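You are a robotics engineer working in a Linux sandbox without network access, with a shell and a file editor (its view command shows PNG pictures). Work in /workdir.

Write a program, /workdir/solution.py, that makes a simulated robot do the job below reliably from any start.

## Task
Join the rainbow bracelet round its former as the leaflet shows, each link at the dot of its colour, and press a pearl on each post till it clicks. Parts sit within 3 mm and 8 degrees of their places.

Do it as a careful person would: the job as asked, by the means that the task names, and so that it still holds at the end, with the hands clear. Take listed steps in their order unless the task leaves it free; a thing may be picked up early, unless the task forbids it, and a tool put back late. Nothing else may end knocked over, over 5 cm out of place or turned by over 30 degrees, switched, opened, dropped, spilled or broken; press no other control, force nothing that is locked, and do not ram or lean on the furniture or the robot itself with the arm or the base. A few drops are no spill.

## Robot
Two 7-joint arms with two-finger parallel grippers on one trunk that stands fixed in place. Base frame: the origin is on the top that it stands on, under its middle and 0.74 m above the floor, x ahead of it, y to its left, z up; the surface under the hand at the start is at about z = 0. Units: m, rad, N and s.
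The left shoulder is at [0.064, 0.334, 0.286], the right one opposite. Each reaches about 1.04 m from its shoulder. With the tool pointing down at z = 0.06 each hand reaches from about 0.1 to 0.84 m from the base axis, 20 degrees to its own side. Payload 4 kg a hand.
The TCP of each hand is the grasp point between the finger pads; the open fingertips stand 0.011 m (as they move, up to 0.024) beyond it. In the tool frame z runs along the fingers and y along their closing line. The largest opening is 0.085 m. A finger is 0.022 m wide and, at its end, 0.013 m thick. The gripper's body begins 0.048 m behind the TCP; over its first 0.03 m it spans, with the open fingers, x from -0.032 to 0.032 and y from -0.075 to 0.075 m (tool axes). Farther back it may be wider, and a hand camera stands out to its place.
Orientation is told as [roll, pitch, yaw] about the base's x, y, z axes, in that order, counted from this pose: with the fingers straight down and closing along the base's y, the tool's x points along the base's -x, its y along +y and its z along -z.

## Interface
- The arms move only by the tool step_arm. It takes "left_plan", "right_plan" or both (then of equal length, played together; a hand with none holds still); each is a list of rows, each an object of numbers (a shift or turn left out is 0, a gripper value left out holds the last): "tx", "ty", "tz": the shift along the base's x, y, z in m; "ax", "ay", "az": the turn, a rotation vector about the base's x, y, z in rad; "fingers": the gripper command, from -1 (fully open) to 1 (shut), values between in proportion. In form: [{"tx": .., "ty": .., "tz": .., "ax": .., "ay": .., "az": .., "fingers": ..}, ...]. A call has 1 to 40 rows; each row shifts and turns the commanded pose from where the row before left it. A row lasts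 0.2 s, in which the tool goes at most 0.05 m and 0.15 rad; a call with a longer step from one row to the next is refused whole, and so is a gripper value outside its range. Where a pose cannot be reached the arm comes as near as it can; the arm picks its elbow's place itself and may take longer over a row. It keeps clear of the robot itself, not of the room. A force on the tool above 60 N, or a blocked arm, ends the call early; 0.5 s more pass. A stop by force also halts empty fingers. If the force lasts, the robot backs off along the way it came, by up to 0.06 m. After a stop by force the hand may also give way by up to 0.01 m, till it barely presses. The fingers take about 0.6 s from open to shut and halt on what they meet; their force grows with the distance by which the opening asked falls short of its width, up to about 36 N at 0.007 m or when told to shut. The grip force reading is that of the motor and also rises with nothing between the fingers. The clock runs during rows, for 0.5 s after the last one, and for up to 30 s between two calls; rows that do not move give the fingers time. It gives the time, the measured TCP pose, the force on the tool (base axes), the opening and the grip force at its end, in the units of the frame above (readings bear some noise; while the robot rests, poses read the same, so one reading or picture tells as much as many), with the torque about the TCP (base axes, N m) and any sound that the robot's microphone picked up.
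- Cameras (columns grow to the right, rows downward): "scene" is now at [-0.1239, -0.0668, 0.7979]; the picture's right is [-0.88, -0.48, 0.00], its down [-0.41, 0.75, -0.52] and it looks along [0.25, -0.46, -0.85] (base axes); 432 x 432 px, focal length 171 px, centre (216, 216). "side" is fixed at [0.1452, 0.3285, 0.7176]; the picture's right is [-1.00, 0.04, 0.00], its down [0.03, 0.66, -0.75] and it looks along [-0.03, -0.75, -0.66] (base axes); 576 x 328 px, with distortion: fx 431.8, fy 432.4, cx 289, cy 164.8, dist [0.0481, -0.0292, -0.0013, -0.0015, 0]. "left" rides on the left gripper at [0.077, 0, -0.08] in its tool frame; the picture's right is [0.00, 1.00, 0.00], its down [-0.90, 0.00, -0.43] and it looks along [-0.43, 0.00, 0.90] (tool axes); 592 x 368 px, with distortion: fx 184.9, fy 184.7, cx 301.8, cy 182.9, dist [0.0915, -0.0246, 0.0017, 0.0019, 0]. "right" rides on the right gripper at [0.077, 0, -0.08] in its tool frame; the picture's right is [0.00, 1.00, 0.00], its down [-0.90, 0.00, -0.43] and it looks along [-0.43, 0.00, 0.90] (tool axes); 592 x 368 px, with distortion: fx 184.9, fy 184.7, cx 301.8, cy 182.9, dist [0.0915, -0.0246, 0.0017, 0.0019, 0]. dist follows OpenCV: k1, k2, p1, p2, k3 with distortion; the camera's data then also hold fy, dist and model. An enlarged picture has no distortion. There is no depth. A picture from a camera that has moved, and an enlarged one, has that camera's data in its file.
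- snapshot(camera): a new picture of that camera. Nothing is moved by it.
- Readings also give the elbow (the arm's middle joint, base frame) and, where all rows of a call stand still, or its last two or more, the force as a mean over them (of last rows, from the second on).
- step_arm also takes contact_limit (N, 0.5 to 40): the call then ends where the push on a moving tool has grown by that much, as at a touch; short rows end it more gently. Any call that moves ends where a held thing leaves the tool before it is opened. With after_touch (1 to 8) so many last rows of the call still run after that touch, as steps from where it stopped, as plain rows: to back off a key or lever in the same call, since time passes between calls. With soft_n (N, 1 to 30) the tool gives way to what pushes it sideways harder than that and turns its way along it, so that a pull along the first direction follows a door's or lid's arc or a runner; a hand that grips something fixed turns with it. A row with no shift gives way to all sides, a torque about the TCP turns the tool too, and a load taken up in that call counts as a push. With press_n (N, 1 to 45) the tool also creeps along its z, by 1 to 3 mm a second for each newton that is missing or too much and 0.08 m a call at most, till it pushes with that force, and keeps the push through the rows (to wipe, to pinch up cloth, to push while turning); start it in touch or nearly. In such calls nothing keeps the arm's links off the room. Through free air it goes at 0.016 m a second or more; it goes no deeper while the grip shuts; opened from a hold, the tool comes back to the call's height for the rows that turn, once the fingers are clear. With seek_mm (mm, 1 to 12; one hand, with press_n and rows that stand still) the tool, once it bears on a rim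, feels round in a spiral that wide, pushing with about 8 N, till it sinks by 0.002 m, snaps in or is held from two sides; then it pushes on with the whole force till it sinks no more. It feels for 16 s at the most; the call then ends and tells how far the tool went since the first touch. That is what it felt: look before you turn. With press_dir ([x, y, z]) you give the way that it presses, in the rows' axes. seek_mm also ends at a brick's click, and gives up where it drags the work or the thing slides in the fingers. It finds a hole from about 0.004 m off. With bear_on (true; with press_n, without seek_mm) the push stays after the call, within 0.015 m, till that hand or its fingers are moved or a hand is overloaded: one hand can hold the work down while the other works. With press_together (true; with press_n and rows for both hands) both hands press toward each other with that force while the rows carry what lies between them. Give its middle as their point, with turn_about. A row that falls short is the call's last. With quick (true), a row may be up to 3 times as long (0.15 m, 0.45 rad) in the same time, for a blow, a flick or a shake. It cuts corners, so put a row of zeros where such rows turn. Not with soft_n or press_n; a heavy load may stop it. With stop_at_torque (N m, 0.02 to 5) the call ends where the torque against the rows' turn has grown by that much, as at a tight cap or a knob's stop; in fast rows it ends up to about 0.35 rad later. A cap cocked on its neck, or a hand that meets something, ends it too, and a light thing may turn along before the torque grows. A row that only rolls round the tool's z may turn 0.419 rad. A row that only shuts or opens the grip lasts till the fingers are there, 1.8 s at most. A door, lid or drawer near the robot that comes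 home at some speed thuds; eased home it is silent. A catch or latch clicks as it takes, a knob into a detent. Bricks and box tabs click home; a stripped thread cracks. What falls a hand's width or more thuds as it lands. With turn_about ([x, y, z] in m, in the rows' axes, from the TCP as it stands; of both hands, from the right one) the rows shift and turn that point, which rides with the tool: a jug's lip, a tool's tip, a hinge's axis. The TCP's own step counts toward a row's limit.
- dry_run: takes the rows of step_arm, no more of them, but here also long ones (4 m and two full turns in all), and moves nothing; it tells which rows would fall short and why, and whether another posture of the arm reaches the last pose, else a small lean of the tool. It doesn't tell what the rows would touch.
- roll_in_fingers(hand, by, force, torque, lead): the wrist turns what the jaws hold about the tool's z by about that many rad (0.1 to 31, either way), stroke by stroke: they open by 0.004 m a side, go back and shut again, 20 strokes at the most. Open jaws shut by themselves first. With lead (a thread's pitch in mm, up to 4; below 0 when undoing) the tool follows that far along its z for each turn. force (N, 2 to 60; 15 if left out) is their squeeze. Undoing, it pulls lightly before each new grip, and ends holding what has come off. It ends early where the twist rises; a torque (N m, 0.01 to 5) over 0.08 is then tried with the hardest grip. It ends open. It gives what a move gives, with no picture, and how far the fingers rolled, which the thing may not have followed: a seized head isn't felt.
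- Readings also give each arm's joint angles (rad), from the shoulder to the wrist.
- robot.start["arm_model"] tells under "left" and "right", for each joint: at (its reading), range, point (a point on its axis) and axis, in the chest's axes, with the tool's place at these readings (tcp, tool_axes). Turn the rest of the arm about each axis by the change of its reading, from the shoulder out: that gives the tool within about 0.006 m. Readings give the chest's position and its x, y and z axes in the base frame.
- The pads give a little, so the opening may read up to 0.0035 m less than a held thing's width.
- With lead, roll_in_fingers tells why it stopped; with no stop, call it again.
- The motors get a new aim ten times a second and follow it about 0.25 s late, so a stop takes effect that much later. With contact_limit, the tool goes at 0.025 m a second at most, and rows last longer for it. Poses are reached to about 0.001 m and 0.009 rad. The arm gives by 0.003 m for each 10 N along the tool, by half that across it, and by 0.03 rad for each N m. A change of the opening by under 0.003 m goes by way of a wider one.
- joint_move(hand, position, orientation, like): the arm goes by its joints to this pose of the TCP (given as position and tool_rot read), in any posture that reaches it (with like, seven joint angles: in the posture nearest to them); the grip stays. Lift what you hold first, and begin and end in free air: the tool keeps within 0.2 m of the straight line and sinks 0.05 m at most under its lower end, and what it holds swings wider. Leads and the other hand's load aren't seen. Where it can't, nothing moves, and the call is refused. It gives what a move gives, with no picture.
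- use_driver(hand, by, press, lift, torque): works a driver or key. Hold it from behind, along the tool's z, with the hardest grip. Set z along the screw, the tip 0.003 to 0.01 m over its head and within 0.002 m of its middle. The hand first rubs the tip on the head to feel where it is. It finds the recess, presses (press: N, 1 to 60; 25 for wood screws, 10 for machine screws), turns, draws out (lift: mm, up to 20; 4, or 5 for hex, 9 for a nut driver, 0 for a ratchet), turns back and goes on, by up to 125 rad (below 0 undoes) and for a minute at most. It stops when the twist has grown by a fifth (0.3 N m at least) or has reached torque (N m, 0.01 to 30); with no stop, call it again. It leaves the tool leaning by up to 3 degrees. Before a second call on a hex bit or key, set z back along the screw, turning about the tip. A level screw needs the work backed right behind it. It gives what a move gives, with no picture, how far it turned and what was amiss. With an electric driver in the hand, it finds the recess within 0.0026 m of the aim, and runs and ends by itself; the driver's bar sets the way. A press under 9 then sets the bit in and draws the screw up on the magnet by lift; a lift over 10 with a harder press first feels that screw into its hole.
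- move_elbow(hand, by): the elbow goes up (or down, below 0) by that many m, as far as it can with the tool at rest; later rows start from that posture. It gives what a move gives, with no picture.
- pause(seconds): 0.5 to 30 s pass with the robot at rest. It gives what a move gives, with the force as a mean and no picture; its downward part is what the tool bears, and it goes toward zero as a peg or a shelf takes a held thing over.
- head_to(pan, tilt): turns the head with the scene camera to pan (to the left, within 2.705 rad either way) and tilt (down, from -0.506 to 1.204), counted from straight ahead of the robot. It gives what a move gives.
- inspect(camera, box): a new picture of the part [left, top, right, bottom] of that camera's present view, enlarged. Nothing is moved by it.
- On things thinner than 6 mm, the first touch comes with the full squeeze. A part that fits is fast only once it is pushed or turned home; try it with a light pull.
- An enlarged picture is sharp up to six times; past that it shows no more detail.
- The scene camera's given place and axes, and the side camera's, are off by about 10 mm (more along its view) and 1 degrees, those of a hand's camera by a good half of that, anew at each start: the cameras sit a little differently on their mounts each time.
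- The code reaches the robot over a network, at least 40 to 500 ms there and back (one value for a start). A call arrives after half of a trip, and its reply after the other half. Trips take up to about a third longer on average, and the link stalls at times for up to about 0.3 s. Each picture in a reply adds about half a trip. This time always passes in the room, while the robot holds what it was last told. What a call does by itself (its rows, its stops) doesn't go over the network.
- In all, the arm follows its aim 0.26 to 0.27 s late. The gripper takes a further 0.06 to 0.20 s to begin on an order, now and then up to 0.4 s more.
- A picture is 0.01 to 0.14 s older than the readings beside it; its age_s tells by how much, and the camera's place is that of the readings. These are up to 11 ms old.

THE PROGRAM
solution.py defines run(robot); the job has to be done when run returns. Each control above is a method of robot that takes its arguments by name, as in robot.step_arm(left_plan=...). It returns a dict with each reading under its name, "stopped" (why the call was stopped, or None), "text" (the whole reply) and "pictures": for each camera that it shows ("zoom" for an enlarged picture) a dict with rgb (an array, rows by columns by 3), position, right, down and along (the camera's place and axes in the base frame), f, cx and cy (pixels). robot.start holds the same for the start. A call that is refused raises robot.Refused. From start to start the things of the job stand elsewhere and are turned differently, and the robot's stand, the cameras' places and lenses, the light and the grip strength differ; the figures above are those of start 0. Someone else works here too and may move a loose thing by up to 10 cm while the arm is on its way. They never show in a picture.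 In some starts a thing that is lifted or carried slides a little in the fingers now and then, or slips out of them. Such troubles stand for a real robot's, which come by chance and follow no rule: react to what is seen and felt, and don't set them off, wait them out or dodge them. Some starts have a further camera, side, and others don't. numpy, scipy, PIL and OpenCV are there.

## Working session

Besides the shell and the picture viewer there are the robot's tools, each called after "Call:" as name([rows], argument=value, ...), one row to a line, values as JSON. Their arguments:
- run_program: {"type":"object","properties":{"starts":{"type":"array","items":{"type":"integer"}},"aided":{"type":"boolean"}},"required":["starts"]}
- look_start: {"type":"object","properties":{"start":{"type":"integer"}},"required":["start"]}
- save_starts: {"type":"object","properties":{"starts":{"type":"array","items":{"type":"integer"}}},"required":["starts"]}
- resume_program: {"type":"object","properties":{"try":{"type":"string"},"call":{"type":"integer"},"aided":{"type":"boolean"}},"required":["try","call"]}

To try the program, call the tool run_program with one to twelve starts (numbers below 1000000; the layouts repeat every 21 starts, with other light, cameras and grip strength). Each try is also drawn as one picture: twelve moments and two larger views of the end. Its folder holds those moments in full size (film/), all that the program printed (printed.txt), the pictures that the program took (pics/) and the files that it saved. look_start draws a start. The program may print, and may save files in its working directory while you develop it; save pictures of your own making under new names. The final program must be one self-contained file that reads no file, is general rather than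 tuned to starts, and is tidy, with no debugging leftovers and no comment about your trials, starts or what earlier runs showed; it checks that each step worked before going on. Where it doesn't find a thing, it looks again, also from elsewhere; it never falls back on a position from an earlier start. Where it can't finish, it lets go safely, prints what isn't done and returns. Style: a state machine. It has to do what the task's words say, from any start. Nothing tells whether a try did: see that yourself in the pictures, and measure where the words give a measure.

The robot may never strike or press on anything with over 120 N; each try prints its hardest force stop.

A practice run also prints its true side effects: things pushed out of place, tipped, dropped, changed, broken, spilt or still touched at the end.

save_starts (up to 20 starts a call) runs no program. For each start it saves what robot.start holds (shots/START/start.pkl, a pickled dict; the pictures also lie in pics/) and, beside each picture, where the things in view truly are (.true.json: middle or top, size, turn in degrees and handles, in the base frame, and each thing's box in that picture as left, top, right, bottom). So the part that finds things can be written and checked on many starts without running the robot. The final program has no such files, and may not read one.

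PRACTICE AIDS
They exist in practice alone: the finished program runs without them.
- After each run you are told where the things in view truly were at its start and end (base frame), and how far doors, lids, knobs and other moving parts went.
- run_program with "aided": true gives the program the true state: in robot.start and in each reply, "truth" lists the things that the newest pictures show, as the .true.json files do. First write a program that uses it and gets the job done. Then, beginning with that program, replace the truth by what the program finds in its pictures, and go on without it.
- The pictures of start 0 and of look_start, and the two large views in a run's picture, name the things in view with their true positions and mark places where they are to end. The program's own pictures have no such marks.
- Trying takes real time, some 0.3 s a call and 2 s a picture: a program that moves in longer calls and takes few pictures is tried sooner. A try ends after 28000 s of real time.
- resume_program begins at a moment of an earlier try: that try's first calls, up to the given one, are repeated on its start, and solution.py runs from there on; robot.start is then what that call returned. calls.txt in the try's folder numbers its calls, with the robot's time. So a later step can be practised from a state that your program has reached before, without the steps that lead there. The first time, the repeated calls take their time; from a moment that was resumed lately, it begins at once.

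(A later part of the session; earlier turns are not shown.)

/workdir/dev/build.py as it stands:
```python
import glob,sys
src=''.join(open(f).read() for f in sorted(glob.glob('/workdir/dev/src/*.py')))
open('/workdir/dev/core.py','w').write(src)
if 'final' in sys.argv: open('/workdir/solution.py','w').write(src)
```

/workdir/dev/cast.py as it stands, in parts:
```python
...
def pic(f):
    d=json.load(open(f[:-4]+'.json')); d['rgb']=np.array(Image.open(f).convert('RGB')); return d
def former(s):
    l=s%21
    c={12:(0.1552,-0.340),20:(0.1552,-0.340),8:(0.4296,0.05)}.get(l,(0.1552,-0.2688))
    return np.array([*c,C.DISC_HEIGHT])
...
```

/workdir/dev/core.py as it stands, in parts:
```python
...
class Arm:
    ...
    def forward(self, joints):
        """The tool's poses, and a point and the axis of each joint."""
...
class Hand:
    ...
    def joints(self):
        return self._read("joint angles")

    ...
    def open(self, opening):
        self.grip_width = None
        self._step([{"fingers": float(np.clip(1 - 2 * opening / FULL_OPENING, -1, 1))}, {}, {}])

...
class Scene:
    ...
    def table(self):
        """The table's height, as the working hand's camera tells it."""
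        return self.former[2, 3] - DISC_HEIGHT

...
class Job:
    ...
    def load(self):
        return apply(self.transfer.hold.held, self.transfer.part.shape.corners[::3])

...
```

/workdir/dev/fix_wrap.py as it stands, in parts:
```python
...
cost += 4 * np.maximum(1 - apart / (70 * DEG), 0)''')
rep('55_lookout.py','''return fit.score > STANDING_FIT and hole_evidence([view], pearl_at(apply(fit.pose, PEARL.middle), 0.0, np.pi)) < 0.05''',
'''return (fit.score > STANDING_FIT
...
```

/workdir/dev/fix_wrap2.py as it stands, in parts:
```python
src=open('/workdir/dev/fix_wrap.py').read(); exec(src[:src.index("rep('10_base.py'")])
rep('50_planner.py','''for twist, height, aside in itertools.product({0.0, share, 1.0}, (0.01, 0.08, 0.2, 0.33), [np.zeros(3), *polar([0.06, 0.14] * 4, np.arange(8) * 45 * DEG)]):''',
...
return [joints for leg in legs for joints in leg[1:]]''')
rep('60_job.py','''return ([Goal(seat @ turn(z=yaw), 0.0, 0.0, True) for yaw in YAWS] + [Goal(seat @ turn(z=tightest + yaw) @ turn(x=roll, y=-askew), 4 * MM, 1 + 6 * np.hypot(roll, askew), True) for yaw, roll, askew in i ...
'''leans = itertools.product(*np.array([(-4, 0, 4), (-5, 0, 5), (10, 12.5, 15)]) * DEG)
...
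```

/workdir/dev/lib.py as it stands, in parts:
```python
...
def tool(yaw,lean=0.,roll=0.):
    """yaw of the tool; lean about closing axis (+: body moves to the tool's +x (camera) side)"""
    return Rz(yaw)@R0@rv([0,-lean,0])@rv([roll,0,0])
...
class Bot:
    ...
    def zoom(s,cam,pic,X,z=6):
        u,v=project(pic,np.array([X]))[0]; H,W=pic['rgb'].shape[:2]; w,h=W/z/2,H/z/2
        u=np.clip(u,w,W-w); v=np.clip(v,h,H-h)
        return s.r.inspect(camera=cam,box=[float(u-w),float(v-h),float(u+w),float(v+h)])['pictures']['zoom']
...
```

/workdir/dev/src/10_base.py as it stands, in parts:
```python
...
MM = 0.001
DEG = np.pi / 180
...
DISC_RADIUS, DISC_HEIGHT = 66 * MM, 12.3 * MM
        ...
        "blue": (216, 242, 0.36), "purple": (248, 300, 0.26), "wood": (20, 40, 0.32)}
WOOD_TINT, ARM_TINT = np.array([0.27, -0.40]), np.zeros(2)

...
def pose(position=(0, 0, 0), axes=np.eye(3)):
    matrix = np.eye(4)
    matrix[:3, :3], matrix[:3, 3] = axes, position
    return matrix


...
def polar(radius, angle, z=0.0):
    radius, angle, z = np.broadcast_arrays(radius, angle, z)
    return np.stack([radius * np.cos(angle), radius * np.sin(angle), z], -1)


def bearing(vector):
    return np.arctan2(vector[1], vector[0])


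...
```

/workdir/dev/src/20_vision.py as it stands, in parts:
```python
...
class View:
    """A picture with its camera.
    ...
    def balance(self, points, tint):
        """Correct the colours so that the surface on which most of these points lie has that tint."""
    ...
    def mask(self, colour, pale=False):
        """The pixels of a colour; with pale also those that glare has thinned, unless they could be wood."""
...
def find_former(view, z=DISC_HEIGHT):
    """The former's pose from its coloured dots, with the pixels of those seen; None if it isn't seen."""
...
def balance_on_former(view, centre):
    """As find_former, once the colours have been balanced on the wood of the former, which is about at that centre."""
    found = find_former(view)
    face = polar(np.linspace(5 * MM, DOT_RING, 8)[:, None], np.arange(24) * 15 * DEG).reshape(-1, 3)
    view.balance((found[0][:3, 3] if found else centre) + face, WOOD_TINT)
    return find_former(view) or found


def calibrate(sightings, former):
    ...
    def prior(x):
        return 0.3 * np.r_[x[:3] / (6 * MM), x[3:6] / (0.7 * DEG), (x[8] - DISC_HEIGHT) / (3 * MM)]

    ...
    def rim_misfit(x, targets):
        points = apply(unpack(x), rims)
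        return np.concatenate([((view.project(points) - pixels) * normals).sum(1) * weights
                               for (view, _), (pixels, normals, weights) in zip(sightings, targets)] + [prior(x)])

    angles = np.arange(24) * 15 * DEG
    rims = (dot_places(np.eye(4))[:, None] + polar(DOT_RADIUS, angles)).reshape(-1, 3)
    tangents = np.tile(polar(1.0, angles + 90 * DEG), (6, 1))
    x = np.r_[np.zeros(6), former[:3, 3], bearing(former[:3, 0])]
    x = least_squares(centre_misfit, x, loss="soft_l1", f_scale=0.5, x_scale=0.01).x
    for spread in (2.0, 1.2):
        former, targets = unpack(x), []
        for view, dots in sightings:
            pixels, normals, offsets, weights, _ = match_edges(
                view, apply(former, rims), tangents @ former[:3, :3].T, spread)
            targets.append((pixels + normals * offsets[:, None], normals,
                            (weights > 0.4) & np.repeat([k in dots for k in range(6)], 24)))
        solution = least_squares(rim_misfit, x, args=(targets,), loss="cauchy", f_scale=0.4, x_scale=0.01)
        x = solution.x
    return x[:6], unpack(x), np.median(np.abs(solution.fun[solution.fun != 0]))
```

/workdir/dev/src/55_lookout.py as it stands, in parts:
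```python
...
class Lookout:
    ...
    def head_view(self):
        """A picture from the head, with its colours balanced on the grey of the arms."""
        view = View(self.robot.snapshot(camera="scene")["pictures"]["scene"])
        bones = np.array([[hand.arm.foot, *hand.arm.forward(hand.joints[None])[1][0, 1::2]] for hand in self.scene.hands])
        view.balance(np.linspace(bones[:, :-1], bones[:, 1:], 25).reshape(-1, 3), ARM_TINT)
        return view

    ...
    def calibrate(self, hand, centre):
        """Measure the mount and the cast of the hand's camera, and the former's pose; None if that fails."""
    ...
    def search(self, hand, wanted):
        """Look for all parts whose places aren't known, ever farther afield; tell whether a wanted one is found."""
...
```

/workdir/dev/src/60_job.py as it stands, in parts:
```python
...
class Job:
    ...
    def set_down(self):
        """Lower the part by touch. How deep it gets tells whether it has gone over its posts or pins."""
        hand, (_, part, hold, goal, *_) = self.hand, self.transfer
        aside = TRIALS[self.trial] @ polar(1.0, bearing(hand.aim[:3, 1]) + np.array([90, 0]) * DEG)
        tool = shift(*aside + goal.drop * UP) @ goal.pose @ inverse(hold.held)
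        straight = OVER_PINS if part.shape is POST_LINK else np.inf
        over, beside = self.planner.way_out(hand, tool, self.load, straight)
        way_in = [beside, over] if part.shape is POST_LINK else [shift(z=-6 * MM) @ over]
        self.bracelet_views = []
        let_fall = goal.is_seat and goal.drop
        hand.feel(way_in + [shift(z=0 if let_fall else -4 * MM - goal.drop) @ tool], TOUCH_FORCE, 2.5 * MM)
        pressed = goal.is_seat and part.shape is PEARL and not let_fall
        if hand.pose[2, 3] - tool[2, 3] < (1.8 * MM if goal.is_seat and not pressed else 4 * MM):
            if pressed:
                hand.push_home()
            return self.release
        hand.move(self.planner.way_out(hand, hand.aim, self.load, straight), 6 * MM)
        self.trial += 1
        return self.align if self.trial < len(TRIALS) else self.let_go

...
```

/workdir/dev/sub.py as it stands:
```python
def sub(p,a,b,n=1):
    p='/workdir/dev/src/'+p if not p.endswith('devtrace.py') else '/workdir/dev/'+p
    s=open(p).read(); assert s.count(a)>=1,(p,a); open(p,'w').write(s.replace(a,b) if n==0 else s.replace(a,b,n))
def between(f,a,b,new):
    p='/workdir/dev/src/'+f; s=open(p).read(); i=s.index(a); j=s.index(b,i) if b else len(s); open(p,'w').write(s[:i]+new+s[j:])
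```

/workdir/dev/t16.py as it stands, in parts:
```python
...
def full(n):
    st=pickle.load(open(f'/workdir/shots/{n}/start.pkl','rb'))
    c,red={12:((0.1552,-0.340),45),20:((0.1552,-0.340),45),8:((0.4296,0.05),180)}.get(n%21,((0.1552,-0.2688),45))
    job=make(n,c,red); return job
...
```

```bash
cd /workdir/dev && python3 - <<'E'
from sub import *
sub('10_base.py','WOOD_TINT, ARM_TINT = np.array([0.27, -0.40]), np.zeros(2)','WOOD_TINT, ARM_TINT = np.array([0.27, -0.40]), np.array([0.01, -0.02])')
sub('55_lookout.py','''        bones = np.array([[hand.arm.foot, *hand.arm.forward(hand.joints[None])[1][0, 1::2]] for hand in self.scene.hands])
''','''        bones = np.array([[hand.arm.foot, *hand.arm.forward(hand.joints[None])[1][0, 1::2]]
                          for hand in self.scene.hands])
''')
E
python3 build.py; cat > t72.py <<'E'
from cast import *
from multiprocessing import Pool
def groups(d):
    fs=sorted(glob.glob(d+'/pics/*.png'),key=lambda f:int(os.path.basename(f).split('_')[0]))[:140]
    out=[]
    for i,f in enumerate(fs):
        if f.endswith('scene.png') and i+3<len(fs) and fs[i+1].endswith('zoom.png') and 'zoom' not in fs[i+2] and 'scene' not in fs[i+2]:
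            out.append((fs[i+2].split('_')[-1][:-4],[g for g in fs[i+1:i+8] if 'zoom' in g][:5]))
    return out[:2]
def one(a):
    d,cam,g=a; s=int(d.split('start')[-1]); res=[]
    for extra in [None,(0,0),(.25,-.1),(-.25,.1),(0,.25),(0,-.25),(.2,.2),(-.2,-.2)]:
        sightings=[];c=former(s)+[.015,-.015,0];cast=np.zeros(2)
        for f in g:
            p=pic(f)
            if extra: p['rgb']=np.clip(p['rgb']*np.exp(np.array([extra[0],0,extra[1]])-sum(extra)/3),0,255).astype(np.uint8)
            v=C.View(p,cast=cast); found=C.balance_on_former(v,c) if extra else C.find_former(v)
            if found: F=found[0]; sightings.append((v,found[1])); c=F[:3,3]; cast=np.median([v.cast for v,_ in sightings],0)
        if len(sightings)>=4:
            m,F,mis=C.calibrate(sightings,F)
            t=C.View(pic(g[0])); t.balance(c*[1,1,0]+C.polar(np.linspace(.08,.13,6)[:,None],np.arange(60)*6*C.DEG).reshape(-1,3),np.zeros(2))
            res.append((len(sightings),sum(len(x[1]) for x in sightings),mis,*(F[:3,3]*1000),*(cast-(extra or (0,0))-t.cast),*(m[:3]*1000)))
        else: res.append((len(sightings),0)+(np.nan,)*9)
    return s,cam,np.array(res)
if __name__=='__main__':
    jobs=[(d,c,g) for d in sorted(glob.glob('/workdir/runs/04[234]_start*')) for c,g in groups(d)]
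    with Pool(6) as P: R=P.map(one,jobs)
    pickle.dump(R,open('t72.pkl','wb'))
    A=np.array([r[2] for r in R]); np.set_printoptions(precision=3,suppress=True,linewidth=160)
    print(len(R),'failed',np.isnan(A[:,:,2]).sum(0),'dots',A[:,:,1].mean(0),'misfit max',np.nanmax(A[:,:,2],0))
    print('former shift vs unbalanced',np.nanmax(np.abs(A[:,:,3:6]-A[:,:1,3:6]),(0,2)),np.nanmean(np.abs(A[:,:,3:6]-A[:,:1,3:6]),(0,2)))
    print('cast-table',np.nanmean(A[:,1:,6:8],0).T,np.nanstd(A[:,1:,6:8],0).T)
    for s,c,r in R:
        if s in(500001,654321) or np.isnan(r[:,2]).any(): print(s,c);print(r[:2])
E
time python3 t72.py
```

```text
67 failed [1 0 0 0 0 0 0 0] dots [27.134 27.493 26.552 27.493 27.493 27.299 27.373 27.522] misfit max [0.416 0.426 0.409 0.415 0.423 0.423 0.418 0.43 ]
former shift vs unbalanced [0.    0.111 0.226 0.109 0.114 0.111 0.111 0.114] [0.    0.004 0.012 0.005 0.005 0.006 0.005 0.006]
cast-table [[ 0.074  0.074  0.075  0.075  0.075  0.073  0.076]
 [-0.016 -0.018 -0.019 -0.02  -0.016 -0.021 -0.017]] [[0.012 0.012 0.012 0.012 0.012 0.012 0.012]
 [0.012 0.012 0.013 0.013 0.012 0.013 0.012]]
500001 left
[[   5.      24.       0.329  156.562 -339.669   12.638    0.071   -0.035   -4.261   -6.46    -1.277]
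 [   5.      24.       0.329  156.565 -339.668   12.64     0.087   -0.014   -4.261   -6.461   -1.284]]
500001 right
[[   0.       0.         nan      nan      nan      nan      nan      nan      nan      nan      nan]
 [   5.      24.       0.201  156.442 -338.973   12.666    0.072   -0.013   -2.257    1.038    2.264]]
654321 left
[[   5.      29.       0.258  155.299 -269.288   12.438    0.123   -0.069   -0.401    7.937   -3.331]
 [   5.      29.       0.264  155.301 -269.29    12.437    0.077   -0.021   -0.394    7.927   -3.32 ]]
654321 right
[[   5.      29.       0.191  156.098 -269.422   10.881    0.097   -0.058   -1.577    5.456   -0.25 ]
 [   5.      29.       0.19   156.099 -269.422   10.887    0.073   -0.02    -1.579    5.453   -0.254]]
real	7m47.255s
user	14m11.975s
sys	0m54.753s
```

```bash
cd /workdir/dev && python3 - <<'E'
from sub import *
sub('10_base.py','np.array([0.27, -0.40])','np.array([0.27, -0.42])')
E
python3 build.py; python3 - <<'E'
import pickle,numpy as np
from cast import former
R=pickle.load(open('/workdir/dev/t72.pkl','rb'))
np.set_printoptions(precision=2,suppress=True,linewidth=170)
for cam in('left','right'):
    A=np.array([np.r_[s,r[1,3:6]-former(s)*1000,r[1,8:11]] for s,c,r in R if c==cam])
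    print(cam,A[:,1:].mean(0),A[:,1:].std(0)); print(A[np.argsort(A[:,3])][[0,1,2,3,-3,-2,-1]])
E
cat > /workdir/solution.py <<'E'
import sys; sys.path.insert(0,'/workdir/dev')
import devtrace
def run(robot): devtrace.run(robot,limit=420)
E
```

```text
left [ 0.59  0.16  0.41 -0.75  0.58 -0.31] [0.43 0.41 0.39 3.22 3.94 5.66]
[[   160.        0.65     -0.14     -0.58     -1.05     -9.86     -3.79]
 [123456.        0.4      -0.93     -0.41      1.23      4.78      0.33]
 [   177.        0.79     -0.19     -0.15     -3.74      1.02     -5.4 ]
 [   165.        0.35      0.27     -0.01     -2.72     -2.82     -5.41]
 [   162.        0.34      0.98      1.09      1.31      2.        6.09]
 [  5003.        0.34      0.28      1.12      0.15     -2.05     -2.44]
 [   169.        0.88      1.11      1.24      2.71     -0.01    -10.83]]
right [ 0.58  0.3   0.18 -0.41 -1.28 -0.32] [0.43 0.59 0.35 3.14 3.22 7.45]
[[654321.        0.9      -0.62     -1.41     -1.58      5.45     -0.25]
 [   171.        0.57      0.51     -0.1       2.09      0.69      6.46]
 [   172.        0.18      0.7      -0.06      3.06     -1.44      2.53]
 [   167.        0.81      1.23     -0.01     -3.96      2.93     11.48]
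 [   180.        0.54     -0.        0.55     -0.57      1.34     -4.14]
 [   188.        1.13      1.06      0.57     -0.33     -2.22     12.21]
 [   185.        0.64     -0.14      0.61     -0.46     -2.4      -8.1 ]]
```

Call:
run_program(starts=[654321,500001])

```text
start 654321: the program ran to its end; ended at 423 s after 211 calls; force stops 0; side effects: lb pearl3 is still touched; picture: runs/046_start654321/film.png
truly, at the start (base frame, m): bracelet link middle [0.211, -0.408, 0.011], turned 15.0 degrees; bracelet link middle [0.119, -0.146, 0.015], turned 66.0 degrees; bracelet link middle [0.043, -0.14, 0.011], turned -118.0 degrees; bracelet link middle [0.306, -0.4, 0.015], turned 73.0 degrees; bracelet link middle [0.251, -0.506, 0.011], turned 85.0 degrees; pearl cap middle [0.14, -0.048, 0.011], turned -49.0 degrees; pearl cap middle [0.173, -0.085, 0.011], turned -49.0 degrees; pearl cap middle [0.206, -0.123, 0.011], turned -49.0 degrees; pearl cap middle [0.239, -0.161, 0.011], turned -49.0 degrees; pearl cap middle [0.272, -0.198, 0.011], turned -49.0 degrees; pearl cap middle [0.305, -0.236, 0.011], turned -49.0 degrees; rainbow bracelet leaflet middle [0.428, -0.116, 0.133], turned -42.0 degrees; masking tape roll middle [0.757, -0.233, 0.012], turned -45.0 degrees; felt pearl pad middle [0.222, -0.142, 0.003], turned -49.0 degrees; sealed paste pot middle [0.813, -0.318, 0.042], turned -45.0 degrees
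truly, at the end (base frame, m): bracelet link middle [0.188, -0.278, 0.023], turned -13.0 degrees; bracelet link middle [0.164, -0.301, 0.027], turned -76.0 degrees; bracelet link middle [0.132, -0.293, 0.023], turned -134.0 degrees; bracelet link middle [0.123, -0.26, 0.027], turned 165.0 degrees; bracelet link middle [0.147, -0.236, 0.023], turned 106.0 degrees; pearl cap middle [0.14, -0.048, 0.011], turned -49.0 degrees; pearl cap middle [0.173, -0.085, 0.011], turned -49.0 degrees; pearl cap middle [0.206, -0.123, 0.011], turned -49.0 degrees; pearl cap middle [0.121, -0.279, 0.041], turned 26.0 degrees; pearl cap middle [0.272, -0.198, 0.011], turned -49.0 degrees; pearl cap middle [0.305, -0.236, 0.011], turned -49.0 degrees; starter link middle [0.179, -0.245, 0.027], turned 44.0 degrees; felt pearl pad middle [0.222, -0.142, 0.003], turned -49.0 degrees; rainbow bracelet leaflet middle [0.428, -0.116, 0.133], turned -42.0 degrees
CUT at limit

start 500001: the program ran to its end; ended at 422 s after 198 calls; force stops 0; side effects: lb purple is still touched; picture: runs/046_start500001/film.png
truly, at the start (base frame, m): bracelet link middle [0.222, -0.489, 0.011], turned 50.0 degrees; bracelet link middle [0.116, -0.152, 0.015], turned 72.0 degrees; bracelet link middle [0.11, -0.214, 0.011], turned -135.0 degrees; bracelet link middle [0.101, -0.43, 0.015], turned 83.0 degrees; bracelet link middle [0.327, -0.564, 0.011], turned 64.0 degrees; pearl cap middle [0.246, -0.218, 0.011], turned -58.0 degrees; pearl cap middle [0.272, -0.26, 0.011], turned -58.0 degrees; pearl cap middle [0.299, -0.303, 0.011], turned -58.0 degrees; pearl cap middle [0.325, -0.345, 0.011], turned -58.0 degrees; pearl cap middle [0.352, -0.387, 0.011], turned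 -58.0 degrees; pearl cap middle [0.379, -0.43, 0.011], turned -58.0 degrees; rainbow bracelet leaflet middle [0.392, -0.081, 0.133], turned -40.0 degrees; felt pearl pad middle [0.312, -0.324, 0.003], turned -58.0 degrees; starter link middle [0.179, -0.316, 0.027], turned 45.0 degrees
truly, at the end (base frame, m): bracelet link middle [0.188, -0.348, 0.023], turned -15.0 degrees; bracelet link middle [0.165, -0.372, 0.027], turned -75.0 degrees; bracelet link middle [0.132, -0.363, 0.023], turned -135.0 degrees; bracelet link middle [0.123, -0.331, 0.027], turned 166.0 degrees; bracelet link middle [0.148, -0.306, 0.04], turned 102.0 degrees; pearl cap middle [0.246, -0.218, 0.011], turned -58.0 degrees; pearl cap middle [0.272, -0.26, 0.011], turned -58.0 degrees; pearl cap middle [0.299, -0.303, 0.011], turned -58.0 degrees; pearl cap middle [0.325, -0.345, 0.011], turned -58.0 degrees; pearl cap middle [0.352, -0.387, 0.011], turned -58.0 degrees; pearl cap middle [0.379, -0.43, 0.011], turned -58.0 degrees; starter link middle [0.18, -0.316, 0.027], turned 45.0 degrees; felt pearl pad middle [0.312, -0.324, 0.003], turned -58.0 degrees; rainbow bracelet leaflet middle [0.392, -0.081, 0.133], turned -40.0 degrees
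CUT at limit
```

```bash
cd /workdir && sed -n 1,200p runs/046_start654321/log.txt | awk '/change_hands/{c++} c>=1' | grep -v "pause\|snapshot" | cut -c1-210 | sed -n 1,75p
```

```text
(no output)
```

```bash
cd /workdir && ls runs/046_start654321; grep -n "##\|==\|calib" runs/046_start654321/log.txt | cut -c1-150 | head -30; sed -n 1,12p runs/046_start654321/log.txt | cut -c1-200
```

```text
calls.txt
data.pkl
film
film.png
log.txt
pics
printed.txt
solution.py
4:  54.7 c31   calibrated [ -0.3   7.9  -3.7  -3.3  -3.7 -14.1] (155.5 -269.2 12.9 | 0.0 0.0 45.2) 0.25
26: 155.6 c83   calibrated [-1.5  4.4 -1.5  7.8 -5.9 10.2] (156.2 -269.5 11.9 | 0.0 0.0 44.7) 0.15
   0.0 c0 GET_READY l 
  12.6 c7 TAKE_OVER l 
  18.8 c13   leaflet (348.7 -181.4 0.0 | 0.0 0.0 49.1) 1.4s
  54.7 c31   calibrated [ -0.3   7.9  -3.7  -3.3  -3.7 -14.1] (155.5 -269.2 12.9 | 0.0 0.0 45.2) 0.25
  54.7 c31   leaflet (372.7 -189.1 0.0 | 0.0 0.0 50.1) 2.3s
  54.7 c31 CHOOSE l 
  54.7 c31 SEARCH l blue link
  64.0 c36   identify orange (209.9 -408.8 0.5 | 0.2 -0.5 15.4) True v8 [0.85 0.85] []
  64.0 c37   identify yellow (118.0 -148.9 0.5 | -0.3 -0.4 66.2) True v9 [0.83 0.83] []
  64.0 c38   identify green (43.4 -138.8 0.5 | 0.1 -0.0 -117.9) True v10 [0.75 0.75] []
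  64.0 c39   identify blue (305.4 -402.3 0.6 | -0.0 0.2 73.0) True v11 [0.81 0.81] []
  64.0 c40   identify purple (252.0 -509.3 0.4 | 0.3 -0.1 84.7) True v12 [0.87 0.87] []
```

```bash
cd /workdir && sed -n 26,62p runs/046_start654321/log.txt | cut -c1-200; cat > dev/t73.py <<'E'
from t72 import *
np.set_printoptions(precision=2,suppress=True,linewidth=170)
for d in('/workdir/runs/044_start654321','/workdir/runs/046_start654321'):
    cam,g=groups(d)[1]
    def cal(g):
        S=[];c=former(654321)
        for f in g:
            v=C.View(pic(f)); found=C.balance_on_former(v,c); F=found[0]; S.append((v,found[1]))
        m,F,mis=C.calibrate(S,F); return S,np.r_[m[:3]*1000,m[3:]*1000,F[:3,3]*1000,mis]
    S,r=cal(g); print(d[-15:],r)
    for k,(v,_) in enumerate(S): print('   ',v.told[:3,3],v.told[:3,2],round(float(np.degrees(C.bearing(v.told[:3,0])))),json.load(open(g[k][:-4]+'.json'))['age_s'],'without',cal(g[:k]+g[k+1:])[1][[0,1,2,8,9]])
E
cd dev; python3 t73.py
```

```text
 155.6 c83   calibrated [-1.5  4.4 -1.5  7.8 -5.9 10.2] (156.2 -269.5 11.9 | 0.0 0.0 44.7) 0.15
 155.6 c83 CHOOSE r blue link
 155.6 c83   plan right seat w14 tilt 0 lean 50 drop 0 cost 2.52 1.1s
 155.6 c83 APPROACH r blue link
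 165.7 c88   again (303.8 -402.4 0.0 | -0.2 0.1 72.7) was (304.8 -404.0 -0.4 | -0.0 0.2 72.5) v30 [0.81]
 165.7 c88 PICK r blue link
 169.3 c89   feel 4.0 reached True off [-0.4  0.1 -0.8] [-0.1  0.1  0.1] F [ 0.1  0.  -0.7] open 22.4
 171.0 c90   gripped 13.4
 173.5 c91 CARRY r blue link
 179.8 c93 ALIGN r blue link
 180.9 c95   in fingers moved [-0.4  0.7 -0.6] [-0.6  0.1  2.3] open 13.4 v31 [0.74 0.74 0.74]
 180.9 c95 SET_DOWN r blue link
 186.6 c96   feel 4.0 reached False off [-0.9 -1.1  4.3] [-0.3  0.2  0.1] F [-1.7 -2.1  0.3] open 13.4
 186.6 c96 RELEASE r blue link
 190.5 c98 INSPECT r blue link
 191.7 c100   ring re 1.7/0.1 bl 0.8/0.0 [32] 0.70 0.65 0.1s
 191.7 c100 CHOOSE r blue link
 191.7 c100   plan left seat w14 tilt 0 lean 20 drop 0 cost 2.44 0.5s
 191.7 c100 CHANGE_HANDS r yellow link
 205.7 c105 TAKE_OVER l yellow link
 205.7 c105 CHOOSE l yellow link
 205.7 c105   plan left seat w14 tilt 0 lean 10 drop 0 cost 2.44 0.3s
 205.7 c105 APPROACH l yellow link
 224.7 c113   again (118.5 -148.7 0.5 | -0.1 0.0 66.0) was (118.0 -148.9 0.5 | -0.3 -0.4 66.2) v33 [0.85]
 224.7 c113 PICK l yellow link
 228.2 c114   feel 4.0 reached True off [-0.6  0.6  0.6] [-0.1 -0.1  0.2] F [0.7 0.7 0.2] open 22.2
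 229.7 c115   gripped 13.7
 232.0 c116 CARRY l yellow link
 245.9 c120 ALIGN l yellow link
 247.1 c122   in fingers moved [-0.5 -0.3  1. ] [ 0.1  0.4 -0. ] open 13.7 v34 [0.79 0.79 0.79]
 247.1 c122 SET_DOWN l yellow link
 252.9 c123   feel 4.0 reached False off [-0.3  0.2  3.7] [ 0.  -0.2 -0.2] F [-0.7  0.6  0.9] open 13.7
 252.9 c123 RELEASE l yellow link
 256.9 c125 INSPECT l yellow link
 258.1 c127   ring re 0.3/-0.0 ye 0.2/-0.1 bl 0.2/0.0 [35] 0.72 0.81 0.60 0.3s
 258.1 c127 CHOOSE l yellow link
 258.1 c127   plan left seat w14 tilt 0 lean -10 drop 0 cost 1.08 0.5s
044_start654321 [  -1.58    5.46   -0.25   12.59   -4.33    0.97  156.1  -269.42   10.88    0.19]
    [ 0.32 -0.38  0.35] [-0.56  0.33 -0.76] -120 0.026 without [-1.5   4.22 -1.95 12.39  0.14]
    [ 0.23 -0.27  0.19] [-0.25 -0.   -0.97] 90 0.029 without [-1.43  5.24 -0.45 11.    0.17]
    [ 0.19 -0.33  0.19] [-0.12  0.22 -0.97] 30 0.022 without [-1.83  5.37 -0.52 11.19  0.18]
    [ 0.16 -0.2   0.19] [-0.   -0.25 -0.97] -180 0.047 without [-1.51  5.71  0.15 10.34  0.19]
    [ 0.22 -0.16  0.39] [-0.22 -0.38 -0.9 ] -30 0.033 without [-1.55  3.85 -1.84 12.1   0.18]
046_start654321 [  -1.46    4.38   -1.54    7.85   -5.91   10.15  156.2  -269.51   11.93    0.14]
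    [ 0.32 -0.38  0.35] [-0.56  0.32 -0.76] -120 0.016 without [-1.37  4.06 -1.9  12.27  0.12]
    [ 0.23 -0.27  0.19] [-0.25 -0.   -0.97] 90 0.042 without [-1.53  4.35 -1.49 11.93  0.13]
    [ 0.19 -0.33  0.19] [-0.12  0.21 -0.97] 30 0.045 without [-1.38  4.39 -1.45 11.9   0.16]
    [ 0.16 -0.2   0.19] [-0.   -0.25 -0.97] 180 0.027 without [-1.59  4.27 -2.13 12.4   0.11]
    [ 0.22 -0.17  0.39] [-0.22 -0.37 -0.9 ] -30 0.033 without [-1.68  3.61 -2.31 12.52  0.14]
```

```bash
cd /workdir && cat > dev/t74.py <<'E'
import glob,re,numpy as np
rows=[]
for f in sorted(glob.glob('/workdir/runs/0[34][0-9]_start*/log.txt')):
    n,s=map(int,re.findall(r'\d+',f.split('/')[-2]))
    if n<34: continue
    z={};side=None;state=None;lean=None;seat=False;L=open(f).read().split('\n');trial=0
    for i,l in enumerate(L):
        m=re.match(r'\s*[\d.]+ c\d+ ([A-Z_]+) ([lr]) ?(.*)',l)
        if m:
            state,side,step=m.groups()
            if state=='PICK': trial=0
            continue
        m=re.search(r'calibrated \[.*\] \(\S+ \S+ (\S+)',l)
        if m: z[side]=float(m.group(1))
        m=re.search(r'plan \w+ (\w+) w(\d+) tilt (\d+) lean (-?\d+) drop (\d+)',l)
        if m: seat=m.group(1)=='seat' and m.group(5)=='0';lean=int(m.group(4));w=int(m.group(2))
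        m=re.search(r'feel \S+ reached (\w+) off \[(.*?)\]',l)
        if m and state=='SET_DOWN' and seat and side in z:
            off=[float(x) for x in m.group(2).split()]
            nxt=next((re.match(r'\s*[\d.]+ c\d+ ([A-Z_]+)',k).group(1) for k in L[i+1:] if re.match(r'\s*[\d.]+ c\d+ ([A-Z_]+)',k)),'')
            rows.append((n,s,side,step.split()[0],lean,w,z[side],off[2]-4,nxt=='RELEASE',trial,m.group(1)));trial+=1
post=[r for r in rows if r[3] in('blue','yellow')];hole=[r for r in rows if r[3] in('orange','green','purple')]
for name,R in(('post',post),('hole',hole)):
    for lo,hi in((-90,-25),(-25,25),(25,90)):
        A=np.array([(r[6],r[7]) for r in R if r[8] and lo<=r[4]<hi and r[7]>-2.5])
        if len(A)>4: print(name,lo,hi,len(A),'z',A[:,0].mean().round(2),A[:,0].std().round(2),'h',A[:,1].mean().round(2),A[:,1].std().round(2),A[:,1].max().round(1),'slope',np.polyfit(A[:,0],A[:,1],1)[0].round(2))
    print(' rejected',[(r[0],r[1],r[3][:2],r[4],r[6],round(r[7],1),r[9]) for r in R if not r[8]])
E
python3 dev/t74.py; grep -n -A22 "def find_in_fingers" dev/src/55_lookout.py; grep -n "ACROSS_SIGHT\|IN_FINGERS\|ON_PINS =" dev/src/*.py | head -5
```

```text
post -90 -25 19 z 12.76 0.38 h -0.43 0.55 0.7 slope -0.01
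post -25 25 88 z 12.62 0.37 h -0.37 0.43 1.0 slope 0.08
post 25 90 64 z 12.65 0.26 h -0.0 0.54 1.6 slope -0.69
 rejected [(34, 96, 'bl', 40, 12.7, 2.3, 0), (34, 96, 'ye', 10, 12.0, 2.7, 0), (34, 96, 'ye', 10, 12.0, 2.5, 1), (35, 63, 'ye', 10, 12.2, 5.3, 0), (37, 78, 'bl', 50, 12.2, 4.4, 0), (37, 78, 'bl', 50, 12.2, 3.4, 1), (37, 78, 'bl', 50, 12.2, 4.0, 2)]
hole -25 25 43 z 12.61 0.34 h -0.72 0.51 0.2 slope 0.19
hole 25 90 31 z 12.56 0.24 h 0.11 0.45 1.6 slope -0.5
 rejected [(34, 71, 'or', -10, 12.6, 2.5, 0), (35, 65, 'or', -20, 12.5, 15.6, 0), (37, 138, 'pu', 50, 12.7, 2.4, 0), (37, 138, 'pu', 50, 12.7, 2.3, 1), (37, 78, 'pu', 50, 12.2, 18.0, 0), (37, 78, 'pu', 50, 12.2, 18.4, 1), (37, 78, 'pu', 50, 12.2, 17.5, 2), (37, 78, 'pu', 50, 12.2, 18.3, 3), (37, 78, 'pu', 50, 12.2, 18.5, 4), (37, 78, 'pu', 50, 12.2, 18.2, 5), (37, 78, 'pu', 50, 12.2, 28.5, 6), (38, 80, 'or', -20, 12.9, 4.4, 0), (38, 80, 'or', -20, 12.9, 5.1, 1), (38, 80, 'or', -20, 12.9, 15.1, 2), (38, 81, 'pu', 50, 12.6, 18.0, 0), (38, 81, 'pu', 50, 12.6, 18.1, 1), (38, 81, 'pu', 50, 12.6, 17.8, 2), (40, 94, 'or', -10, 11.9, 5.9, 0), (40, 94, 'or', -10, 11.9, 17.1, 1), (40, 94, 'or', -10, 11.9, 17.3, 2), (46, 500001, 'pu', 50, 12.7, 0.5, 0)]
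192:    def find_in_fingers(self, hand, part, held):
193-        """The part's pose in the tool frame; None if it isn't seen there."""
194-        middle = apply(held, part.shape.middle)
195-        view = hand.look(apply(hand.pose, middle), 0.06)
196-        start, axes = view.tool @ held, view.tool[:3, :3]
197-        if part.shape is PEARL:
198-            # Neither its turn nor its distance from the camera shows in its round outline.
199-            sight = unit(apply(view.tool, middle) - view.eye)
200-            across = unit(np.cross(axes[:, 1], sight))
201-            fit = fit_shape([view], part.kind, start, ACROSS_SIGHT, WIDEST_SEARCH,
202-                            axes=np.c_[across, np.cross(sight, across), sight])
203-        else:
204-            fit = twisted = fit_shape([view], part.kind, start, IN_FINGERS, NARROW_SEARCH, axes=axes)
205-            for _ in range(2):
206-                twisted = fit_shape([view], part.kind, twisted.pose, TWISTED, WIDE_SEARCH[1:], axes=axes)
207-            fit = twisted if twisted.score > fit.score + 0.005 else fit
208-            if fit.score < 0.72:
209-                slides = [shift(*middle + (x * MM, 0, z * MM)) @ turn(y=angle * DEG) @ shift(*-middle) @ held
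210-                          for x, z, angle in itertools.product((0, -3, 3), (0, 3), (0, -14, 14))]
211-                slid = best_fit(fit_shape([view], part.kind, view.tool @ slide, SLID, axes=axes) for slide in slides)
212-                fit = slid if slid.score > fit.score + 0.06 else fit
213-        return inverse(view.tool) @ fit.pose if fit.score > CLOSE_FIT else None
214-
dev/src/20_vision.py:149:IN_SEAT, ON_PINS, ACROSS_SIGHT = (1, 1, 0.6, 1.5, 1.5, 2), (0.5, 0.5, 0.2, 0.2, 0.2, 1.5), (3, 0.5, 0.3, 0.5, 0.5, 0.5)
dev/src/20_vision.py:150:IN_FINGERS, TWISTED, SLID = (0.6, 0.3, 0.6, 1, 1.5, 1), (1.5, 0.5, 1.5, 6, 1.5, 6), (2, 0.5, 2, 4, 8, 4)
dev/src/55_lookout.py:201:            fit = fit_shape([view], part.kind, start, ACROSS_SIGHT, WIDEST_SEARCH,
dev/src/55_lookout.py:204:            fit = twisted = fit_shape([view], part.kind, start, IN_FINGERS, NARROW_SEARCH, axes=axes)
```

```bash
cd /workdir/dev && python3 - <<'E'
from sub import *
sub('20_vision.py','''        return 0.3 * np.r_[x[:3] / (6 * MM), x[3:6] / (0.7 * DEG), (x[8] - DISC_HEIGHT) / (3 * MM)]''','''        return 0.3 * np.r_[x[:3] / (6 * MM), x[3:6] / (0.7 * DEG)]''')
sub('20_vision.py','''    x = np.r_[np.zeros(6), former[:3, 3], bearing(former[:3, 0])]
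    x = least_squares(centre_misfit, x, loss="soft_l1", f_scale=0.5, x_scale=0.01).x
''','''    x = np.r_[np.zeros(6), former[:2, 3], DISC_HEIGHT + 0.3 * MM, bearing(former[:3, 0])]
    # Views from above hardly tell the former's height from the camera's; but the former stands on the table.
    leeway = np.r_[np.full(8, np.inf), 0.4 * MM, np.inf]
    solve = functools.partial(least_squares, bounds=(x - leeway, x + leeway), x_scale=0.01)
    x = solve(centre_misfit, x, loss="soft_l1", f_scale=0.5).x
''')
sub('20_vision.py','''least_squares(rim_misfit, x, args=(targets,), loss="cauchy", f_scale=0.4, x_scale=0.01)''','''solve(rim_misfit, x, args=(targets,), loss="cauchy", f_scale=0.4)''')
sub('60_job.py','''        if hand.pose[2, 3] - tool[2, 3] < (1.8 * MM if goal.is_seat and not pressed else 4 * MM):
''','''        tolerance = (1.8 + 0.15 * self.trial) * MM if goal.is_seat and not pressed else 4 * MM
        if hand.pose[2, 3] - tool[2, 3] < tolerance:
''')
E
python3 build.py; python3 - <<'E'
from t72 import *
import time
np.set_printoptions(precision=2,suppress=True,linewidth=170)
old={(s,c):r[1] for s,c,r in pickle.load(open('t72.pkl','rb'))}
for s in(654321,169,160,171):
    d=glob.glob(f'/workdir/runs/04[234]_start{s}')[0]
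    for cam,g in groups(d):
        S=[]
        for f in g:
            v=C.View(pic(f)); found=C.balance_on_former(v,former(s)); F=found[0]; S.append((v,found[1]))
        t=time.time(); m,F,mis=C.calibrate(S,F); print(s,cam,np.r_[mis,F[:3,3]*1000,m[:3]*1000],'was',old[s,cam][[2,3,4,5,8,9,10]],round(time.time()-t,1))
from PIL import ImageDraw
d='/workdir/runs/044_start654321/pics/'
fs=[f for f in sorted(glob.glob(d+'*zoom.png'),key=lambda f:int(os.path.basename(f).split('_')[0])) if int(os.path.basename(f).split('_')[0])>=195]
sel=[]
for f in fs:
    v=C.View(pic(f)); m=v.mask('blue')
    if m.sum()>1500: sel.append(f)
print(len(sel)); W=Image.new('RGB',(1500,760))
for i,f in enumerate(sel[:40:2]):
    m=Image.open(f).convert('RGB').resize((300,190)); ImageDraw.Draw(m).text((4,4),os.path.basename(f),fill=(255,0,0)); W.paste(m,(i%5*300,i//5*190))
W.save('/workdir/my/a.png')
E
```

```text
654321 left [   0.27  155.3  -269.29   12.44   -0.39    7.92   -3.32] was [   0.26  155.3  -269.29   12.44   -0.39    7.93   -3.32] 0.2
654321 right [   0.23  156.16 -269.45   12.2    -1.75    4.36   -1.67] was [   0.19  156.1  -269.42   10.89   -1.58    5.45   -0.25] 0.2
169 left [   0.17  156.06 -267.78   13.      2.73   -0.3   -10.36] was [   0.14  156.08 -267.69   13.54    2.71   -0.01  -10.83] 0.2
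169 right [   0.16  155.46 -267.87   12.34   -1.15   -0.92   -3.91] was [   0.16  155.46 -267.88   12.34   -1.16   -0.92   -3.9 ] 0.3
160 left [   0.24  155.84 -268.83   12.2    -1.08   -9.58   -4.21] was [   0.22  155.85 -268.94   11.72   -1.05   -9.86   -3.79] 0.2
160 right [   0.38  155.47 -268.59   12.36   -1.54   -1.47   -2.95] was [   0.37  155.47 -268.59   12.37   -1.55   -1.47   -2.95] 0.2
171 left [   0.22  155.75 -268.85   12.75    7.57    4.24    4.25] was [   0.23  155.75 -268.86   12.74    7.57    4.23    4.26] 0.3
171 right [   0.38  155.77 -268.29   12.2     2.1     0.68    6.46] was [   0.38  155.77 -268.29   12.2     2.09    0.69    6.46] 0.3
72
```

View /workdir/my/a.png

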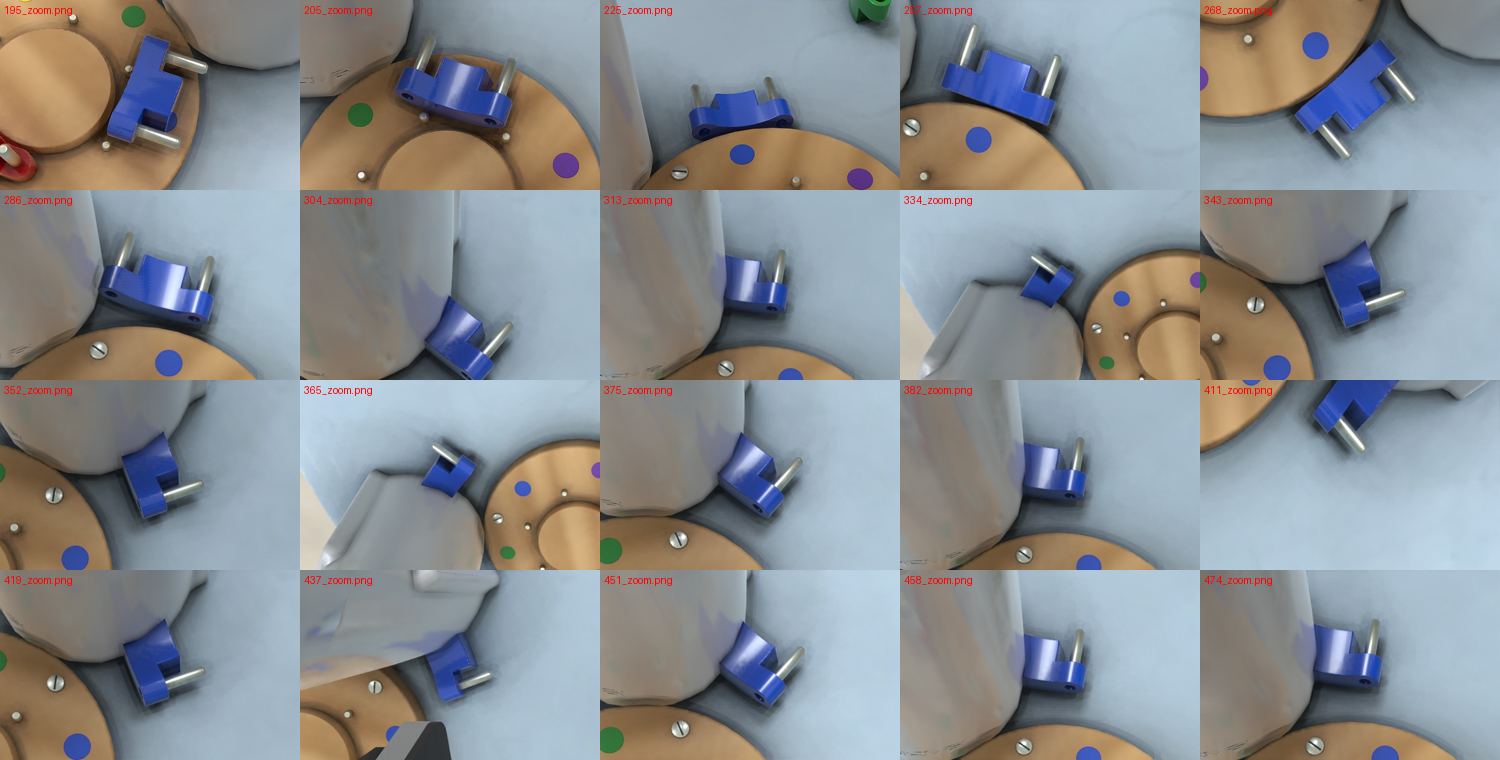

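```bash
cd /workdir && grep -n -A24 "    def push(self)" dev/src/60_job.py | cut -d- -f2-; awk '/def rescue/,/def way_to_look/' dev/src/50_planner.py; awk '$1>178 && $1<290 {printf "%s:%s ", $1, substr($4,1,2)} END {print ""}' runs/044_start654321/calls.txt | fold -w 200; ls runs/044_start654321/pics | grep png | awk -F_ '$1>200 && $1<320' | tr '\n' ' '
```

```text
330:    def push(self):
        """Push a part that can't be gripped where it lies to more room, with the shut fingertips behind it."""
        part, sweep = self.part, self.planner.push(self.hands, self.part)
        if sweep is None:
            return self.drag
        hand, tool, stroke, joints, _ = sweep
        if hand is not self.hand:
            return self.change_hands
        self.bring_fingertips(tool, joints)
        if not hand.feel([tool, shift(*stroke) @ tool], TOUCH_FORCE, 3 * MM):
            self.planner.shunned.append(tool)
        moved = (hand.pose - tool)[:3, 3] * [1, 1, 0]
        hand.move(self.planner.way_out(hand, shift(*-2 * MM * unit(stroke)) @ hand.aim), 6 * MM)
        part.pose, self.risked = shift(*moved) @ part.pose, None
        return self.examine

    def drag(self):
        """Draw a part that can't be pushed to more room, with the shut fingertips on its top.

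        The strokes begin short, since a part that rolls lags behind the fingers.
        """
        part, sweep = self.part, self.planner.drag(self.hands, self.part)
        if sweep is None:
            raise Hindered(f"the fingers can't get at the {part.kind} part")
        hand, tool, stroke, joints, _ = sweep
    def rescue(self, hands, part):
        """A move that merely takes a part out of a corner, a pearl gripped like a ball; None if there is none."""
        place = pearl_at(part.middle, bearing(part.middle - self.scene.centre)) if part.shape is PEARL else part.pose
        options = [hold._replace(held=inverse(hold.tool) @ part.pose) for hold in holds(part.shape, place)]
        moves = (self.transfer(hand, part, self.grasps(hand, part, options), self.clearings(part)) for hand in hands)
        return next(filter(None, moves), None)

    def sweep(self, hands, part, tools, strokes, prior):
        """The best of these ways for the shut fingers, each from a pose along a stroke; None if none is free."""
        options = []
        for hand in hands:
            costs = np.array(prior)
            for share in (1, 0.5, 0) if strokes.any() else (0,):
                moved = tools.copy()
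                moved[:, :3, 3] += share * strokes
                costs, joints = self.assess(hand, part, moved, np.zeros(len(tools)), 0.0, costs,
                                            LEAST_GAP * strokes.any())
            costs += 0.2 * np.abs(joints - hand.joints).max(1) + 3 * CHANGE_COST * (hand is not hands[0])
            best = costs.argmin()
            options.append(Sweep(hand, tools[best], strokes[best], joints[best], costs[best]))
        possible = [option for option in options if np.isfinite(option.cost)]
        return min(possible, key=lambda option: option.cost, default=None)

    def touch(self, hands, part, stroke=np.zeros(3)):
        """The best way for the shut fingertips to bear on a part's top, all along a stroke; None if there is none."""
        corners, tools, prior = apply(part.pose, part.shape.corners), [], []
        for yaw, lean in itertools.product(FINE_YAWS, TOUCH_LEANS):
            axes = tool_axes(yaw, lean)
            local = (corners - part.middle) @ axes
            contact = local[local[:, 2] < local[:, 2].min() + (0.1 if part.shape is PEARL else 1.5) * MM].mean(0)
            ahead = unit(stroke @ axes * [1, 1, 0]) if stroke.any() else np.array([np.sign(lean), 0, 0])
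            for offset in TOUCH_OFFSETS:
                tools.append(pose(part.middle, axes) @ shift(*contact + offset * ahead - tip_reach(0.0) * UP))
                # Fingertips that lean against the stroke would squeeze the part out the other way.
                prior.append(2 * abs(lean) + 100 * offset + 10 * max(-axes[:, 2] @ unit(stroke), 0))
        return self.sweep(hands, part, np.array(tools), np.tile(stroke, (len(tools), 1)), prior)

    def drag(self, hands, part):
        """The best way for the shut fingertips to draw a part by its top to more room; None if there is none."""
        strokes = [stroke for stroke, gain in self.strokes(part, (12, 24))[:15:3] if gain > 0]
        return next(filter(None, (self.touch(hands, part, stroke) for stroke in strokes)), None)

    def push(self, hands, part):
        """The best way for the shut fingertips to push a part from behind to more room; None if there is none."""
        corners, tips = apply(part.pose, part.shape.corners), hand_surface(0.0)[0][hand_surface(0.0)[1] == 0]
        floor, top, options = corners[:, 2].min(), corners[:, 2].max(), []
        for (stroke, gain), yaw, lean in itertools.product(self.strokes(part, (18, 40)), YAWS, PUSH_LEANS):
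            axes, ahead = tool_axes(yaw + bearing(stroke), lean), unit(stroke)
            points, aside = tips @ axes.T, np.cross(UP, ahead)
            for height in floor + np.array([0.2, 0.45]) * (top - floor) if gain > 0.02 else ():
                level = points[points[:, 2] - points[:, 2].min() + height < top + 2 * MM]
                front = level[level @ ahead > (level @ ahead).max() - 3 * MM] @ aside
                place = (ahead * ((corners @ ahead).min() - (level @ ahead).max() - 2.5 * MM)
                         + aside * (part.middle @ aside - front.mean()) + UP * (height - points[:, 2].min()))
                options += [(pose(place + offset * aside, axes), stroke + 2.5 * MM * ahead,
                             2 * (np.ptp(front) < 10 * MM) + 150 * abs(offset) + abs(lean) - 15 * gain)
                            for offset in PUSH_OFFSETS if abs(offset) < np.ptp(front) / 2 + part.shape.radius - 8 * MM]
        if not options:
            return None
        tools, strokes, prior = map(np.array, zip(*options))
        free = self.scene.low_gaps(tools, 0.0, part) > 0
        return self.sweep(hands, part, tools[free], strokes[free], prior[free]) if free.any() else None

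    def strokes(self, part, lengths):
        """Level ways (of these lengths in mm) for a part in a corner, with the room gained on each; best first."""
        strokes = np.vstack([np.zeros(3), *polar(np.array(lengths)[:, None] * MM, FINE_YAWS[::3])])
        body = apply(part.pose, part.shape.corners) + 1.5 * MM * UP
        ways = body + strokes[:, None, None] * np.linspace(0.2, 1, 5)[:, None, None]
        blocked = self.scene.low_distance(ways, 5 * MM, part).min((1, 2)) < -1.5 * MM
        rings = polar(part.shape.radius + np.array([5, 12, 20])[:, None] * MM, YAWS).reshape(-1, 3)
        round_about = part.middle + 3 * MM * UP + rings
        low = (self.scene.low_distance(round_about + strokes[:, None], 5 * MM, part) > 0).mean(1)
        room = low + 5 * np.minimum(self.scene.tall_distance(part.middle + strokes), 0.1)
        return sorted(zip(strokes[1:], (room - room[0] - blocked)[1:]), key=lambda stroke: -stroke[1])

    def way_to_look(self, hand, target, distance, radius, slant, unlike):
179:st 180:st 181:st 182:jo 183:jo 184:pa 185:in 186:jo 187:jo 188:jo 189:jo 190:pa 191:in 192:jo 193:pa 194:in 195:jo 196:jo 197:jo 198:jo 199:st 200:jo 201:jo 202:jo 203:jo 204:jo 205:st 206:st 207:
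st 208:st 209:st 210:st 211:st 212:st 213:st 214:st 215:st 216:st 217:jo 218:jo 219:pa 220:in 221:jo 222:jo 223:pa 224:in 225:jo 226:jo 227:jo 228:jo 229:pa 230:in 231:st 232:jo 233:jo 234:jo 235:st 2
36:st 237:st 238:st 239:jo 240:jo 241:pa 242:in 243:jo 244:jo 245:pa 246:in 247:jo 248:jo 249:pa 250:in 251:st 252:jo 253:jo 254:st 255:st 256:st 257:st 258:st 259:jo 260:jo 261:jo 262:pa 263:in 264:j
o 265:jo 266:pa 267:in 268:jo 269:jo 270:pa 271:in 272:st 273:jo 274:pa 275:sn 276:in 277:in 278:in 279:in 280:in 281:in 282:in 283:in 284:in 285:in 286:in 287:in 288:jo 289:pa 
202_zoom.png 205_zoom.png 218_zoom.png 225_zoom.png 228_zoom.png 257_zoom.png 262_zoom.png 268_zoom.png 282_zoom.png 286_zoom.png 290_zoom.png 304_zoom.png 309_zoom.png 313_zoom.png 317_left.png 318_zoom.png 319_zoom.png 
```

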